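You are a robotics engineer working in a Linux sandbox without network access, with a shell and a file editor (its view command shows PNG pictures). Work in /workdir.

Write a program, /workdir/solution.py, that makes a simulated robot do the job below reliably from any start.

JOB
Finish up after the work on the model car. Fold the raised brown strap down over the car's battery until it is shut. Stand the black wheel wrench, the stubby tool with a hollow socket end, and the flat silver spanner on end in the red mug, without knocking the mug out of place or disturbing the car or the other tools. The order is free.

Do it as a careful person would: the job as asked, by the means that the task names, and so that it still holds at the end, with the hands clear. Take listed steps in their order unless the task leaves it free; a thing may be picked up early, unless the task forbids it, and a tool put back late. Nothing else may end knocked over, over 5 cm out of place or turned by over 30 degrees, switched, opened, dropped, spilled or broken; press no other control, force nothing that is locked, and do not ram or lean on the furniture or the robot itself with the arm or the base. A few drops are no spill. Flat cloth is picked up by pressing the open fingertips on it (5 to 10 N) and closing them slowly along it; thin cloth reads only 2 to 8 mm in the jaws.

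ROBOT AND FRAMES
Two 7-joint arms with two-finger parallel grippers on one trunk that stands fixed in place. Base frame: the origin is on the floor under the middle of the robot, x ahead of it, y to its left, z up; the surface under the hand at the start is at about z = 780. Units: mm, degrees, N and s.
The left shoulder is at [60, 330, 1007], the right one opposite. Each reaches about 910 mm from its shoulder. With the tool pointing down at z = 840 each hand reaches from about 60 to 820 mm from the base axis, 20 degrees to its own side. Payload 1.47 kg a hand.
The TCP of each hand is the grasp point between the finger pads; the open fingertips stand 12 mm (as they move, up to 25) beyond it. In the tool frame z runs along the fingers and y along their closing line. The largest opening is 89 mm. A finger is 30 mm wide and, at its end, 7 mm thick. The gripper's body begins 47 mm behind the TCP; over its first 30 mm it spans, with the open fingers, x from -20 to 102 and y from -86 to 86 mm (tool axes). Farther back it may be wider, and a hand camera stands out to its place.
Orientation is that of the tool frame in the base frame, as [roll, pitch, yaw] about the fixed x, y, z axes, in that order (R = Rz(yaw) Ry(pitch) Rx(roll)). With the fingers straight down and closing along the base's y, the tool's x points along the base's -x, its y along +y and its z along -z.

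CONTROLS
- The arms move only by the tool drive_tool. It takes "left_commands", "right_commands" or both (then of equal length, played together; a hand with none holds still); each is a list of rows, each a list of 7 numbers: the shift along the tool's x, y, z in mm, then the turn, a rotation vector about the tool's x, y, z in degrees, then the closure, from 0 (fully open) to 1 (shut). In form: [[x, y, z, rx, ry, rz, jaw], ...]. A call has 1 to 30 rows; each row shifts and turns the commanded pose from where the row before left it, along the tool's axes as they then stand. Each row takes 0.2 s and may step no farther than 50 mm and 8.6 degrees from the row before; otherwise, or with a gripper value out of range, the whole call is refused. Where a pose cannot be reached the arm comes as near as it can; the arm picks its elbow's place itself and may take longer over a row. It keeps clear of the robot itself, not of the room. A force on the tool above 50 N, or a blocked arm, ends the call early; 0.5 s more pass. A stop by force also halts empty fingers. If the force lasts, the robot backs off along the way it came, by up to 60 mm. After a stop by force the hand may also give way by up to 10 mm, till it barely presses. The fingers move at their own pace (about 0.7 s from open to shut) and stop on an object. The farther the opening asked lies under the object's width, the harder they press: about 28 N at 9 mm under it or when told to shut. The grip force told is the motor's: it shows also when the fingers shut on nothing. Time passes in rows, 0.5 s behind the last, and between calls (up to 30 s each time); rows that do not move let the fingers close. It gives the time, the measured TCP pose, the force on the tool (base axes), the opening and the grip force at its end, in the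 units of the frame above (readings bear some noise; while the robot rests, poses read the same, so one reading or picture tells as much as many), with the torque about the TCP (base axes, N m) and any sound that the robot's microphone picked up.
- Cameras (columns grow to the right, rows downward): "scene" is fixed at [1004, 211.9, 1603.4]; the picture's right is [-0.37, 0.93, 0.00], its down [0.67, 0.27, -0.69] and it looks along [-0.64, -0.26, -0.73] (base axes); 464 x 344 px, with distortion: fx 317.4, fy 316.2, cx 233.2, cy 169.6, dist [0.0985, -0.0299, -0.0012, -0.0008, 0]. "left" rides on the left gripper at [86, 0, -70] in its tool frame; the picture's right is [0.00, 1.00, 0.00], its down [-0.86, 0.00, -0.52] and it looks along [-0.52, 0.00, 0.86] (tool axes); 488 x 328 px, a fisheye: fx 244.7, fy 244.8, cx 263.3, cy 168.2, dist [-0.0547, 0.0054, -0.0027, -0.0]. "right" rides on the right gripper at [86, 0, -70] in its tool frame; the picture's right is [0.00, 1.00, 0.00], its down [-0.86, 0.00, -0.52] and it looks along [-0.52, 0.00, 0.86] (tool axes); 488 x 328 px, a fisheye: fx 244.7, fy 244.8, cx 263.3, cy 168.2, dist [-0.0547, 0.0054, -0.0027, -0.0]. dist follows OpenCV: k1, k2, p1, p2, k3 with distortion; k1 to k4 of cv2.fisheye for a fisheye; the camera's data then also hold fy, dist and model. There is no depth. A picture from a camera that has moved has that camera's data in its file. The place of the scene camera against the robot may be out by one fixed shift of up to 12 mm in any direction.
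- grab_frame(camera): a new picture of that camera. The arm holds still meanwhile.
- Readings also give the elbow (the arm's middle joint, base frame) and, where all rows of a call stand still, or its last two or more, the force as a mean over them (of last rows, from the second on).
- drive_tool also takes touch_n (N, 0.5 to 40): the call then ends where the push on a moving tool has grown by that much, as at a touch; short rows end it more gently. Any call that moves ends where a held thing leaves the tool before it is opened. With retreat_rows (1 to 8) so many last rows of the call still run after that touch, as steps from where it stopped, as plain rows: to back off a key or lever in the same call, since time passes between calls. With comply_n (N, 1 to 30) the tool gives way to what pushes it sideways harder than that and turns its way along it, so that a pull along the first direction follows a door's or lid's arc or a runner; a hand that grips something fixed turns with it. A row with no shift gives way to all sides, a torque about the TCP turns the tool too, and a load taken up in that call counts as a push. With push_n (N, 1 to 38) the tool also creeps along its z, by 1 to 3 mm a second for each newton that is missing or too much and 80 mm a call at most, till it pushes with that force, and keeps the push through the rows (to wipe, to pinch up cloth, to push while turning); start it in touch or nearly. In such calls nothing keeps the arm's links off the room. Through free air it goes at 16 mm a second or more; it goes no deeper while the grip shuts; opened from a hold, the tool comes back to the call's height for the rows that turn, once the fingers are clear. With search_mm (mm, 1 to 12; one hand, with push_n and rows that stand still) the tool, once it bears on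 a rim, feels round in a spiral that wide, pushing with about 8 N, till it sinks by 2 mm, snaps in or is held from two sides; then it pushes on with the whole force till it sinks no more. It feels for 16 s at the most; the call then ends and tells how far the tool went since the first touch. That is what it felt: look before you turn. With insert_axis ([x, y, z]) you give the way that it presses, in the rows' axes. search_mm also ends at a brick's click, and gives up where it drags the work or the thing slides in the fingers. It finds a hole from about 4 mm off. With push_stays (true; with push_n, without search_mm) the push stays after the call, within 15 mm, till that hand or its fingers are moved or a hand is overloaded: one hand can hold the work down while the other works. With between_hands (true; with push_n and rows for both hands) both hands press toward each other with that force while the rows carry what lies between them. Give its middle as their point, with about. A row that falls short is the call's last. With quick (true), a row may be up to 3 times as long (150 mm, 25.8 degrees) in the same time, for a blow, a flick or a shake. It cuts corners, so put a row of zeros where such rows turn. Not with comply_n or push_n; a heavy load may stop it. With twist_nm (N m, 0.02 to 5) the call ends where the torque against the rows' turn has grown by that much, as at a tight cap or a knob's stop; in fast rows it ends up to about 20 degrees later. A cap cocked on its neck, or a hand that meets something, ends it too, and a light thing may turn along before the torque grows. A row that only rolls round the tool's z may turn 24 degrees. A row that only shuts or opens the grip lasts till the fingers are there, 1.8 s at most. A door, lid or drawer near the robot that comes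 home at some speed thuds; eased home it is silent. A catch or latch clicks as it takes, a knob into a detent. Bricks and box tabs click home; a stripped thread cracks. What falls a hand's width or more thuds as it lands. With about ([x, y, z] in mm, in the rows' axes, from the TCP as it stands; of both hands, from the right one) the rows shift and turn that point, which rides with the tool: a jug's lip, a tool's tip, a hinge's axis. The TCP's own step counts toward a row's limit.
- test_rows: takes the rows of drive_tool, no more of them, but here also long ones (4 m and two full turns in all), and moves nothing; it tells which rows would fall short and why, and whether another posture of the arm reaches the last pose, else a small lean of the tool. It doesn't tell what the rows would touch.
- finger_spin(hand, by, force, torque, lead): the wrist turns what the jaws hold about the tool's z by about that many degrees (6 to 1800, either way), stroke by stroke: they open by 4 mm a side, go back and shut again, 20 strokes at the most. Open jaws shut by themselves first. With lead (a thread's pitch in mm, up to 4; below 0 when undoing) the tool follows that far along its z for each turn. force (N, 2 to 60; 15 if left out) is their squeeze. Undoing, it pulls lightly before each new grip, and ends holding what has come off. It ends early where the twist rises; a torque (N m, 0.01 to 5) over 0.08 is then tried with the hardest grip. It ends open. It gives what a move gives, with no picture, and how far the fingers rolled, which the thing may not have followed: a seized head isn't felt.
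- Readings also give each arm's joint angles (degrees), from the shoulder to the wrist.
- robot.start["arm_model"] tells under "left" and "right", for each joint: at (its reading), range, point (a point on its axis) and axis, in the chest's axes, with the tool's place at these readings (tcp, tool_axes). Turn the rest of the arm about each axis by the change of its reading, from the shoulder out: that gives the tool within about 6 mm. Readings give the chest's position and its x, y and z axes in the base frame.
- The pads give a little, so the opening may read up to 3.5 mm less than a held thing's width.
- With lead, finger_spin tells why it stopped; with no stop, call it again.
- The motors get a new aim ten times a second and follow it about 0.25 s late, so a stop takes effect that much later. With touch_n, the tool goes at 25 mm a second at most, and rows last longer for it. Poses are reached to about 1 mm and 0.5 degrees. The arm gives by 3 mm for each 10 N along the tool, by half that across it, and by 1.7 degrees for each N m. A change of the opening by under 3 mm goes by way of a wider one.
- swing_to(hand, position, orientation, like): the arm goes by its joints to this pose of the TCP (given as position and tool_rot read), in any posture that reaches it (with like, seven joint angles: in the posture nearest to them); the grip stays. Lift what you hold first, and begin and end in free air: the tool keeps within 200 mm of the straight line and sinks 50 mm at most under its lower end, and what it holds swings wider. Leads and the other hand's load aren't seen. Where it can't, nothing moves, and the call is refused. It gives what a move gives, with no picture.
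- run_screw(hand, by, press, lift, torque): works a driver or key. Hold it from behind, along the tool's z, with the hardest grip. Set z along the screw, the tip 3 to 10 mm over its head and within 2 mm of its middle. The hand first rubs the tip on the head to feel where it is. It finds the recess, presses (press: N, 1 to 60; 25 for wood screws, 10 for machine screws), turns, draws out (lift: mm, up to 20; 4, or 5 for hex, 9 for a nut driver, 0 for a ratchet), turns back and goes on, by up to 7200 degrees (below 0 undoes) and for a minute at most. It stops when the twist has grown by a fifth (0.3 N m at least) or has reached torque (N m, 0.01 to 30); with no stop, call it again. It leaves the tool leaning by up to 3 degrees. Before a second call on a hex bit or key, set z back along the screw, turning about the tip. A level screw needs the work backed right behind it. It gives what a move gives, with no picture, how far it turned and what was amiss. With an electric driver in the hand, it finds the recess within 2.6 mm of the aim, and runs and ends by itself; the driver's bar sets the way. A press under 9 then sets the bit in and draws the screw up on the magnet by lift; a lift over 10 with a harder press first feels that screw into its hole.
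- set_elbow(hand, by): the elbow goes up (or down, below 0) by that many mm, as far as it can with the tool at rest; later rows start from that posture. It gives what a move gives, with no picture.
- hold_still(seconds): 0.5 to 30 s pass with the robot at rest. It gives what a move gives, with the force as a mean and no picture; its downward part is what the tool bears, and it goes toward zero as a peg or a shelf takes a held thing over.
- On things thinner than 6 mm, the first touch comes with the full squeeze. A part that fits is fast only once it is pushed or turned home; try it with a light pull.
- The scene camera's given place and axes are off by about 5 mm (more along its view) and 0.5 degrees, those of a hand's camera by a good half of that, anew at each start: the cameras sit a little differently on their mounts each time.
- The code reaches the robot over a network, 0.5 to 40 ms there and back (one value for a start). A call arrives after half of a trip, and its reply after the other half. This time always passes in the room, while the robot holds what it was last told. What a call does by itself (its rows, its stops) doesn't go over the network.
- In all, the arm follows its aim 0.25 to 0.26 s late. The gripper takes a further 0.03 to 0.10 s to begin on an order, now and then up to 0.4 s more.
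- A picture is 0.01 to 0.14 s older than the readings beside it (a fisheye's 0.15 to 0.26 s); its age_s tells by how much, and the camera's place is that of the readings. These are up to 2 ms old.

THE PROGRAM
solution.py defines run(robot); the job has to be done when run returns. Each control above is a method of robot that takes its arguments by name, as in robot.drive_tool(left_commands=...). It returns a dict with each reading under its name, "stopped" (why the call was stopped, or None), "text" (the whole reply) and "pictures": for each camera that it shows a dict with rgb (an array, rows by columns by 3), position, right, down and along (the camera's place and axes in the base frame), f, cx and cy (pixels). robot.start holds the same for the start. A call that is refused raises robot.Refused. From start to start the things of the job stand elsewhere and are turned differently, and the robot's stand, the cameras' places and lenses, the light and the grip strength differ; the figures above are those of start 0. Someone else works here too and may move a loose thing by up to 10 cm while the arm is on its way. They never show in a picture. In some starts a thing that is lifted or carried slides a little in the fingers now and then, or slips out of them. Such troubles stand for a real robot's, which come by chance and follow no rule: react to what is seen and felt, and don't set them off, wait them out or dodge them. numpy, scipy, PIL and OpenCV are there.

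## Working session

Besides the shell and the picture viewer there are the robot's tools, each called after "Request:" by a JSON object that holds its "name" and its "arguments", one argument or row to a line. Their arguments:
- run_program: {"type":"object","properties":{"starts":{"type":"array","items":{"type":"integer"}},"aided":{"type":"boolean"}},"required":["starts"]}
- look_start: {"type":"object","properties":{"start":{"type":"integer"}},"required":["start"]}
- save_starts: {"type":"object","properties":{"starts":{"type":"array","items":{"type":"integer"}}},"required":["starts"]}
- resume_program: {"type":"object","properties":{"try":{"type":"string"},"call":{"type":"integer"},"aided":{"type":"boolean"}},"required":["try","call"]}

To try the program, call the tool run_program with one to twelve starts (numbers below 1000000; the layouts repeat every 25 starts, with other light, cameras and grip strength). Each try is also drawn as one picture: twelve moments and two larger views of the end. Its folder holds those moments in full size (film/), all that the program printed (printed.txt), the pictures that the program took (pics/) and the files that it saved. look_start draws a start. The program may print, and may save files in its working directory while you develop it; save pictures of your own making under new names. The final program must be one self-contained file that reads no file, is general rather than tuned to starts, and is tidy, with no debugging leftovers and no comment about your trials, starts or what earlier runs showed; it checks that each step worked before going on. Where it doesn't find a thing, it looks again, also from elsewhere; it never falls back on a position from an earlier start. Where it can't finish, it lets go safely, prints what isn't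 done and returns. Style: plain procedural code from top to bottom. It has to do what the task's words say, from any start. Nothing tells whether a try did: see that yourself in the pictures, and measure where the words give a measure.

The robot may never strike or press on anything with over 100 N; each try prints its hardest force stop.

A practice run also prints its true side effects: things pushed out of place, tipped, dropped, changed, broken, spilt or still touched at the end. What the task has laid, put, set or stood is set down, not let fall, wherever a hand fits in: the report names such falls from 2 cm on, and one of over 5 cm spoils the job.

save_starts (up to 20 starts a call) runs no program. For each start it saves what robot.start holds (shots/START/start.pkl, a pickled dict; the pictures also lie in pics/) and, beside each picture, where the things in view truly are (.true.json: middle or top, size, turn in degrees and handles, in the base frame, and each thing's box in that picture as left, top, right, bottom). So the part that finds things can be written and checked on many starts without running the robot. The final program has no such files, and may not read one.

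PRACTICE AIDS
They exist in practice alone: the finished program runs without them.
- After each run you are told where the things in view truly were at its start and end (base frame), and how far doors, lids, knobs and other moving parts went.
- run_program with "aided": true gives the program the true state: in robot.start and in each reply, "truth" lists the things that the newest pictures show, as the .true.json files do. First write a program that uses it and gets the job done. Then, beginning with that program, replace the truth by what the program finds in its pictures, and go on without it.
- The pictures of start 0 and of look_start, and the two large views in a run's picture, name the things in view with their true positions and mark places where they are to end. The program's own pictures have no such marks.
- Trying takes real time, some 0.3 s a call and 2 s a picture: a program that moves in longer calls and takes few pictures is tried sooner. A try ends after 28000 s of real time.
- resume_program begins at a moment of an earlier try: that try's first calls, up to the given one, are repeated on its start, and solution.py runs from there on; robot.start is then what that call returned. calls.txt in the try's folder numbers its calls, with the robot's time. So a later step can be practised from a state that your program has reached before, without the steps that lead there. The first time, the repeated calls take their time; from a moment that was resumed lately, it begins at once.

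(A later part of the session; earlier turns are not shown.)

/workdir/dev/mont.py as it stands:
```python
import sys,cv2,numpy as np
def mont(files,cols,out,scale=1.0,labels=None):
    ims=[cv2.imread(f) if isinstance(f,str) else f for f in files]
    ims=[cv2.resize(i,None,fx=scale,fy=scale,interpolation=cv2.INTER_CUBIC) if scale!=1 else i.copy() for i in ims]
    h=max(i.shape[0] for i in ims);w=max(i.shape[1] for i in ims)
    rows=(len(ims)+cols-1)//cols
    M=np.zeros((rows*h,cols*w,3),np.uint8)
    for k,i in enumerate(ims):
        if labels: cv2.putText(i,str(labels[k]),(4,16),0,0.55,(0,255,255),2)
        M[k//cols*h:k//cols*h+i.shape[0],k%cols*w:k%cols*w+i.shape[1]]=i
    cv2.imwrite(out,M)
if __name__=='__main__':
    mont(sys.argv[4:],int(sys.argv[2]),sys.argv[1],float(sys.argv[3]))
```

```bash
cd /workdir; cut -c1-215 runs/005_start0/printed.txt | sed 's/stop None {}//; s/stop stopped in/STOP/' | head -52; P=runs/005_start0/pics; python3 dev/mont.py view/a.png 5 0.8 $(ls $P/*_left.png | tail -n +2)
```

```text
 t 2.9 [298.8, -450.8, 1201.9] [-180.0, 0.0, -180.0] F [-0.5, -0.6, 0.0] T [0.0, -0.03, 0.01] open 89.0 0.1 q [56.7, -53.8, -32.9, 104.1, -30.7, 120.9, -161.2] 
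grip t 4.1 [367.7, 135.1, 1211.3] [-180.0, 0.0, -180.0] F [-0.1, 0.3, 0.3] T [-0.02, -0.04, 0.02] open 42.4 0.0 q [59.3, -16.7, -20.3, 91.9, -5.9, 103.7, -141.6] 
swing t 8.6 [360.6, -127.6, 988.2] [180.0, -0.1, -8.9] F [0.3, 0.1, 0.0] T [0.04, 0.01, 0.0] open 42.4 0.0 q [61.0, 14.3, -4.9, 95.6, 1.1, 70.1, 47.1] 
 t 10.6 [361.5, -128.5, 877.0] [-179.9, -44.7, -8.9] F [0.2, 0.8, -0.3] T [0.01, 0.03, -0.02] open 42.4 0.0 q [76.7, 13.3, -11.3, 125.6, -70.4, 36.2, 115.0] 
 t 11.5 [361.3, -125.9, 820.4] [179.8, -45.5, -9.0] F [-0.7, 0.9, -0.4] T [-0.03, 0.01, 0.03] open 42.4 0.1 q [76.9, 20.7, -12.2, 125.1, -79.8, 33.1, 126.9] 
touch t 15.2 [360.6, -129.3, 807.3] [179.9, -44.9, -9.1] F [0.4, -0.4, 0.6] T [0.01, 0.0, 0.01] open 42.4 0.0 q [76.6, 22.9, -12.0, 124.0, -80.3, 32.4, 128.0] STOP row 15 (left hand): the force on the too
corner [ 367.17803273 -130.39693573  779.35762685]
 t 15.9 [360.1, -128.8, 808.7] [179.8, -44.9, -9.1] F [-0.3, 0.5, -0.3] T [0.01, 0.02, 0.02] open 42.4 0.1 q [76.6, 22.6, -11.9, 124.2, -80.3, 32.4, 127.9] 
grip t 17.4 [360.2, -128.8, 808.9] [179.8, -44.9, -9.1] F [0.6, 0.7, 0.5] T [0.01, -0.01, 0.01] open 25.9 27.9 q [76.6, 22.6, -12.0, 124.2, -80.3, 32.4, 127.9] 
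 t 18.8 [360.6, -128.0, 869.4] [-179.5, -44.8, -9.1] F [0.2, -0.2, -0.5] T [0.0, -0.07, 0.01] open 25.9 27.8 q [75.6, 14.2, -10.0, 125.5, -71.4, 36.5, 116.3] 
    TRUE wheel wrench [327.0, -124.0, 854.0] 173.0 3 [840.0, 867.0]
    TRUE spanner [428.0, 19.0, 784.0] -107.0 1 [778.0, 789.0]
 t 20.8 [360.4, -129.0, 1010.1] [-180.0, -0.3, -9.2] F [-0.2, -0.1, -1.5] T [0.02, 0.02, 0.03] open 25.9 28.6 q [59.1, 13.9, -2.5, 92.5, 0.4, 73.4, 47.3] 
    TRUE wheel wrench [325.0, -125.0, 1022.0] 173.0 44 [968.0, 1076.0]
    TRUE spanner [428.0, 19.0, 784.0] -107.0 1 [778.0, 789.0]
 t 23.0 [238.8, 6.5, 1022.0] [179.9, 0.3, -29.7] F [-0.2, 0.5, -0.8] T [0.01, -0.03, 0.04] open 25.9 27.8 q [63.3, -20.9, -2.1, 128.6, -0.5, 72.5, 31.8] 
    TRUE wheel wrench [207.0, 23.0, 1035.0] 153.0 45 [981.0, 1088.0]
    TRUE spanner [428.0, 19.0, 784.0] -107.0 1 [778.0, 789.0]
 t 25.0 [243.4, 5.5, 1021.2] [179.8, 45.0, -30.2] F [0.0, 0.3, -1.0] T [0.01, -0.05, -0.01] open 25.9 27.7 q [57.7, 14.7, -8.8, 93.2, 16.6, 115.0, 19.2] 
    TRUE wheel wrench [229.0, 12.0, 1054.0] -134.0 89 [991.0, 1118.0]
    TRUE mug [231.0, 15.0, 827.0] 82.0 0 [780.0, 875.0]
    TRUE spanner [428.0, 19.0, 784.0] -107.0 1 [778.0, 789.0]
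 t 29.6 [242.6, 4.7, 920.3] [179.9, 44.9, -30.2] F [-0.6, 0.5, -0.9] T [-0.03, 0.0, 0.02] open 25.9 28.2 q [57.4, 19.1, -7.6, 103.8, 16.2, 100.4, 15.7] 
floor t 35.8 [241.4, 5.6, 894.4] [-179.7, 44.7, -29.5] F [0.5, -0.4, -0.6] T [-0.02, -0.02, 0.0] open 25.9 27.8 q [57.4, 20.5, -7.3, 106.2, 16.3, 96.5, 15.3] 
    TRUE wheel wrench [226.0, 13.0, 928.0] -138.0 89 [865.0, 992.0]
    TRUE mug [231.0, 15.0, 827.0] 82.0 0 [780.0, 875.0]
    TRUE spanner [428.0, 19.0, 784.0] -107.0 1 [778.0, 789.0]
tip [229.34406061  14.90930838 778.02864853]
grip t 37.2 [241.3, 5.5, 894.4] [-179.8, 44.7, -29.6] F [-0.7, -1.0, -0.4] T [-0.02, 0.02, 0.0] open 42.1 0.0 q [57.3, 20.5, -7.3, 106.2, 16.3, 96.5, 15.3] 
    TRUE wheel wrench [231.0, 19.0, 852.0] 69.0 90 [788.0, 915.0]
    TRUE mug [233.0, 18.0, 828.0] 82.0 4 [776.0, 881.0]
    TRUE spanner [428.0, 19.0, 784.0] -107.0 1 [778.0, 789.0]
 t 39.2 [279.3, -14.6, 936.2] [-179.7, 44.7, -29.5] F [0.1, -0.7, 0.5] T [0.02, 0.01, -0.01] open 42.4 0.0 q [57.2, 25.4, -10.2, 91.9, 16.4, 106.4, 15.0] 
 t 40.5 [238.7, 4.5, 1013.6] [179.8, 31.0, -30.2] F [-0.2, 0.1, -0.1] T [-0.03, 0.01, 0.0] open 42.4 0.0 q [61.4, 3.1, -8.6, 105.4, 12.2, 100.2, 21.6] 
    TRUE wheel wrench [238.0, 22.0, 850.0] 92.0 90 [787.0, 913.0]
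    TRUE mug [238.0, 20.0, 827.0] 75.0 0 [780.0, 875.0]
    TRUE spanner [428.0, 19.0, 784.0] -107.0 1 [778.0, 789.0]
 t 41.9 [135.8, 68.4, 1105.5] [-179.7, 31.0, -29.8] F [0.3, -0.2, 0.6] T [0.0, -0.03, -0.03] open 42.4 0.0 q [63.3, -18.1, -3.4, 112.9, 15.0, 111.9, 32.8] 
    TRUE wheel wrench [238.0, 22.0, 850.0] 92.0 90 [787.0, 913.0]
    TRUE mug [238.0, 20.0, 827.0] 75.0 0 [780.0, 875.0]
    TRUE spanner [428.0, 19.0, 784.0] -107.0 1 [778.0, 789.0]
grip t 42.9 [135.7, 68.3, 1105.6] [-179.7, 31.1, -29.8] F [-0.1, 0.8, 0.4] T [0.02, 0.01, 0.01] open 32.2 0.0 q [63.3, -18.0, -3.4, 112.9, 15.0, 112.0, 32.7] 
swing t 45.8 [444.7, 71.8, 987.4] [-180.0, -0.2, -107.0] F [0.7, 0.3, 0.2] T [-0.05, -0.01, 0.02] open 32.2 0.1 q [36.5, -2.0, -2.7, 115.8, 0.1, 66.1, -73.2] 
 t 47.8 [443.7, 72.2, 877.5] [-180.0, -44.9, -106.9] F [0.7, 1.4, -0.5] T [-0.01, -0.01, -0.03] open 32.2 0.1 q [26.6, 8.9, -11.0, 129.1, 57.0, 60.0, -129.3] 
 t 48.8 [444.2, 70.6, 819.5] [-180.0, -44.9, -106.9] F [0.3, 0.1, 0.3] T [-0.03, 0.01, 0.01] open 32.2 0.0 q [22.0, 16.7, -5.2, 129.1, 61.8, 55.2, -136.7] 
touch t 52.3 [443.7, 71.3, 808.1] [179.9, -44.8, -106.9] F [0.7, 0.5, -0.3] T [0.02, -0.03, 0.01] open 32.2 0.1 q [21.8, 18.2, -4.9, 129.1, 62.8, 54.4, -138.2] STOP row 15 (left hand): the force on the to
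corner [441.73465191  64.97837173 780.14603028]
 t 53.0 [443.4, 71.4, 809.4] [-179.6, -45.2, -107.2] F [0.5, 0.0, -0.1] T [-0.02, 0.01, 0.03] open 32.2 0.1 q [21.6, 18.0, -4.9, 129.2, 63.2, 54.7, -138.7] 
grip t 54.4 [443.4, 71.3, 809.3] [-179.6, -45.2, -107.2] F [0.1, 0.5, 0.8] T [0.0, -0.01, 0.01] open 12.5 27.6 q [21.6, 18.0, -4.9, 129.2, 63.2, 54.7, -138.7] 
 t 55.8 [442.8, 71.0, 869.5] [179.5, -44.8, -106.9] F [-0.9, -0.5, -1.1] T [0.03, -0.06, -0.02] open 12.5 27.6 q [21.7, 9.9, -5.5, 129.2, 56.7, 58.9, -129.6] 
    TRUE wheel wrench [238.0, 22.0, 850.0] 92.0 90 [787.0, 913.0]
    TRUE spanner [427.0, 19.0, 843.0] -107.0 1 [837.0, 849.0]
```

View /workdir/view/a.png

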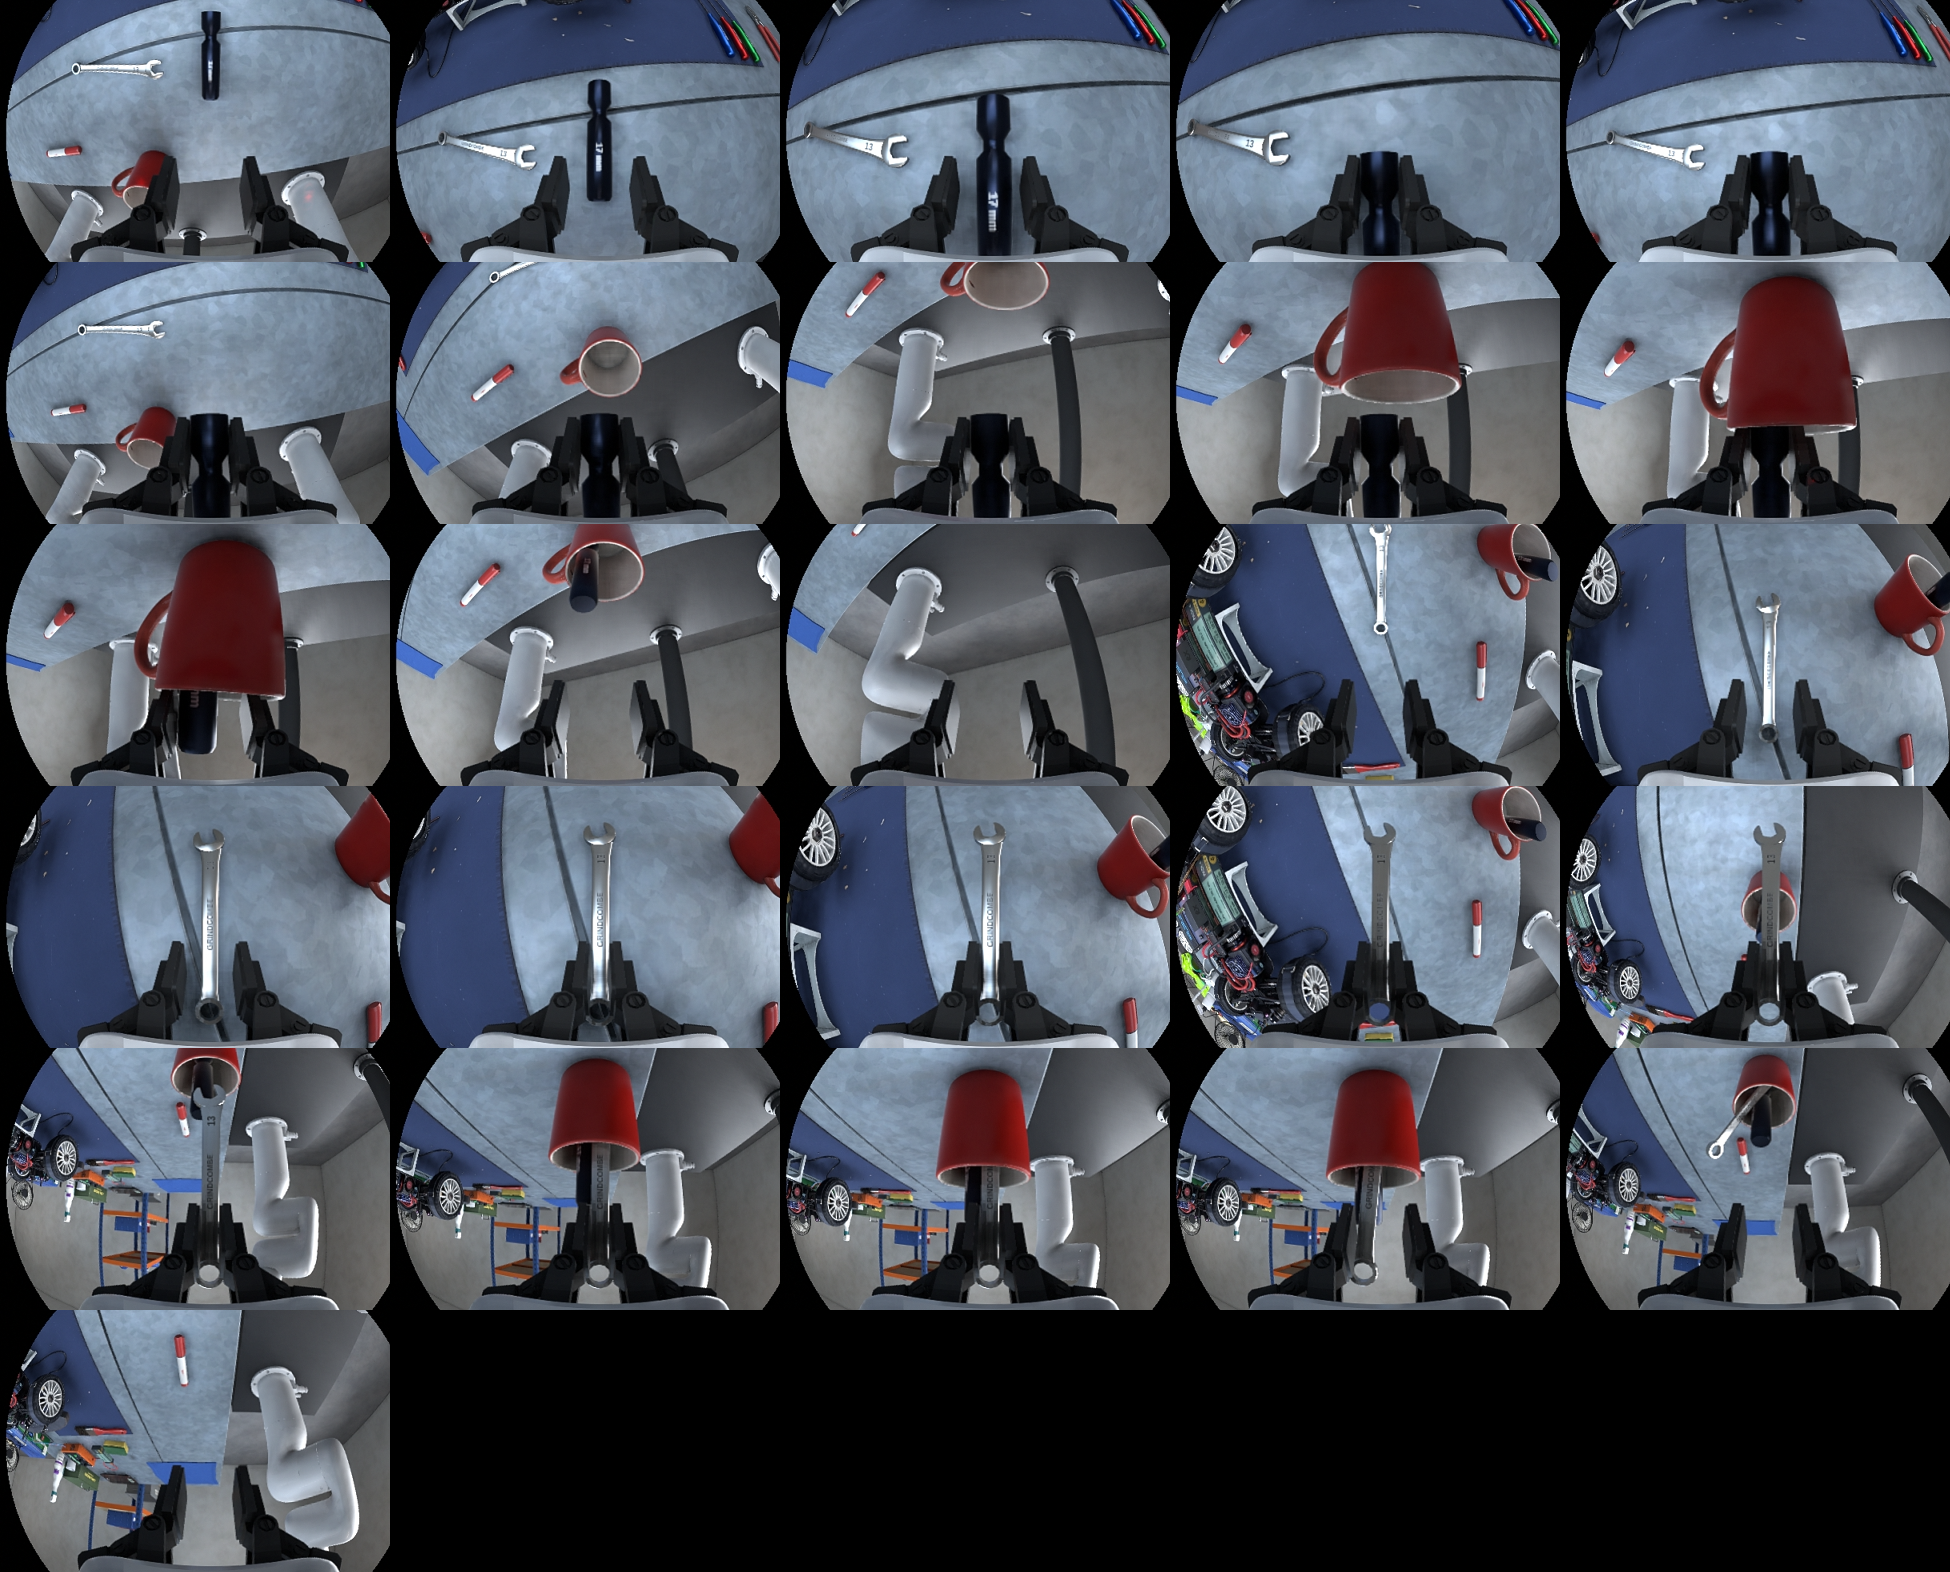

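```bash
cd /workdir; cat > dev/vis0.py <<'E'
import numpy as np,cv2,json
def load(f):
    c=json.load(open(f[:-4]+'.json')); c={k:(np.array(v) if isinstance(v,list) else v) for k,v in c.items()}
    c['rgb']=cv2.imread(f)[...,::-1].copy(); return c
def project(c,P):
    d=(P-c['position'])@np.c_[c['right'],c['down'],c['along']]
    r=np.hypot(d[...,0],d[...,1])+1e-9; t=np.arctan2(r,d[...,2]); k=c['dist']; t2=t*t
    s=t*(1+t2*(k[0]+t2*(k[1]+t2*(k[2]+t2*k[3]))))/r
    return np.stack([c['cx']+c['f']*s*d[...,0],c['cy']+c['fy']*s*d[...,1]],-1)
def ortho(c,o,a,b,w,h,res):
    i,j=np.meshgrid((np.arange(w)-(w-1)/2)*res,(np.arange(h)-(h-1)/2)*res)
    uv=project(c,np.array(o)+i[...,None]*a+j[...,None]*b).astype(np.float32)
    return cv2.remap(c['rgb'],uv[...,0],uv[...,1],cv2.INTER_CUBIC)
E
ls runs/005_start0/pics | grep left.png | tr '\n' ' '; cd dev; cat > t2.py <<'E'
from vis0 import *; import glob
F=sorted(glob.glob('../runs/005_start0/pics/*_left.png'))[1:]
out=[]
def strip(f,o,yaw,w=1600,h=360,res=0.125):
    a=np.array([np.cos(np.radians(yaw)),np.sin(np.radians(yaw)),0]); b=np.array([a[1],-a[0],0])
    im=ortho(load(f),o,a,b,w,h,res)[...,::-1].copy()
    im=(255*(im/255.)**0.8).astype(np.uint8)
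    for x in range(-90,91,10):
        X=int(w/2+x/res); cv2.line(im,(X,0),(X,14),(0,0,255),1); cv2.line(im,(X,h-14),(X,h),(0,0,255),1); cv2.putText(im,str(x),(X+2,24),0,.45,(0,255,255),1)
    for y in range(-20,21,5): Y=int(h/2+y/res); cv2.line(im,(0,Y),(20,Y),(0,0,255),1); cv2.line(im,(w-20,Y),(w,Y),(0,0,255),1)
    return im
out=[strip(F[1],[413,-136,793],171),strip(F[2],[413,-136,793],171),strip(F[14],[428,19,784],-107),strip(F[15],[428,19,784],-107)]
cv2.imwrite('../view/a.png',np.vstack(out))
E
python3 t2.py
```

```text
000_left.png 005_left.png 007_left.png 009_left.png 014_left.png 016_left.png 019_left.png 021_left.png 023_left.png 026_left.png 029_left.png 031_left.png 034_left.png 037_left.png 041_left.png 043_left.png 045_left.png 050_left.png 052_left.png 055_left.png 057_left.png 059_left.png 062_left.png 065_left.png 067_left.png 070_left.png 073_left.png 
```

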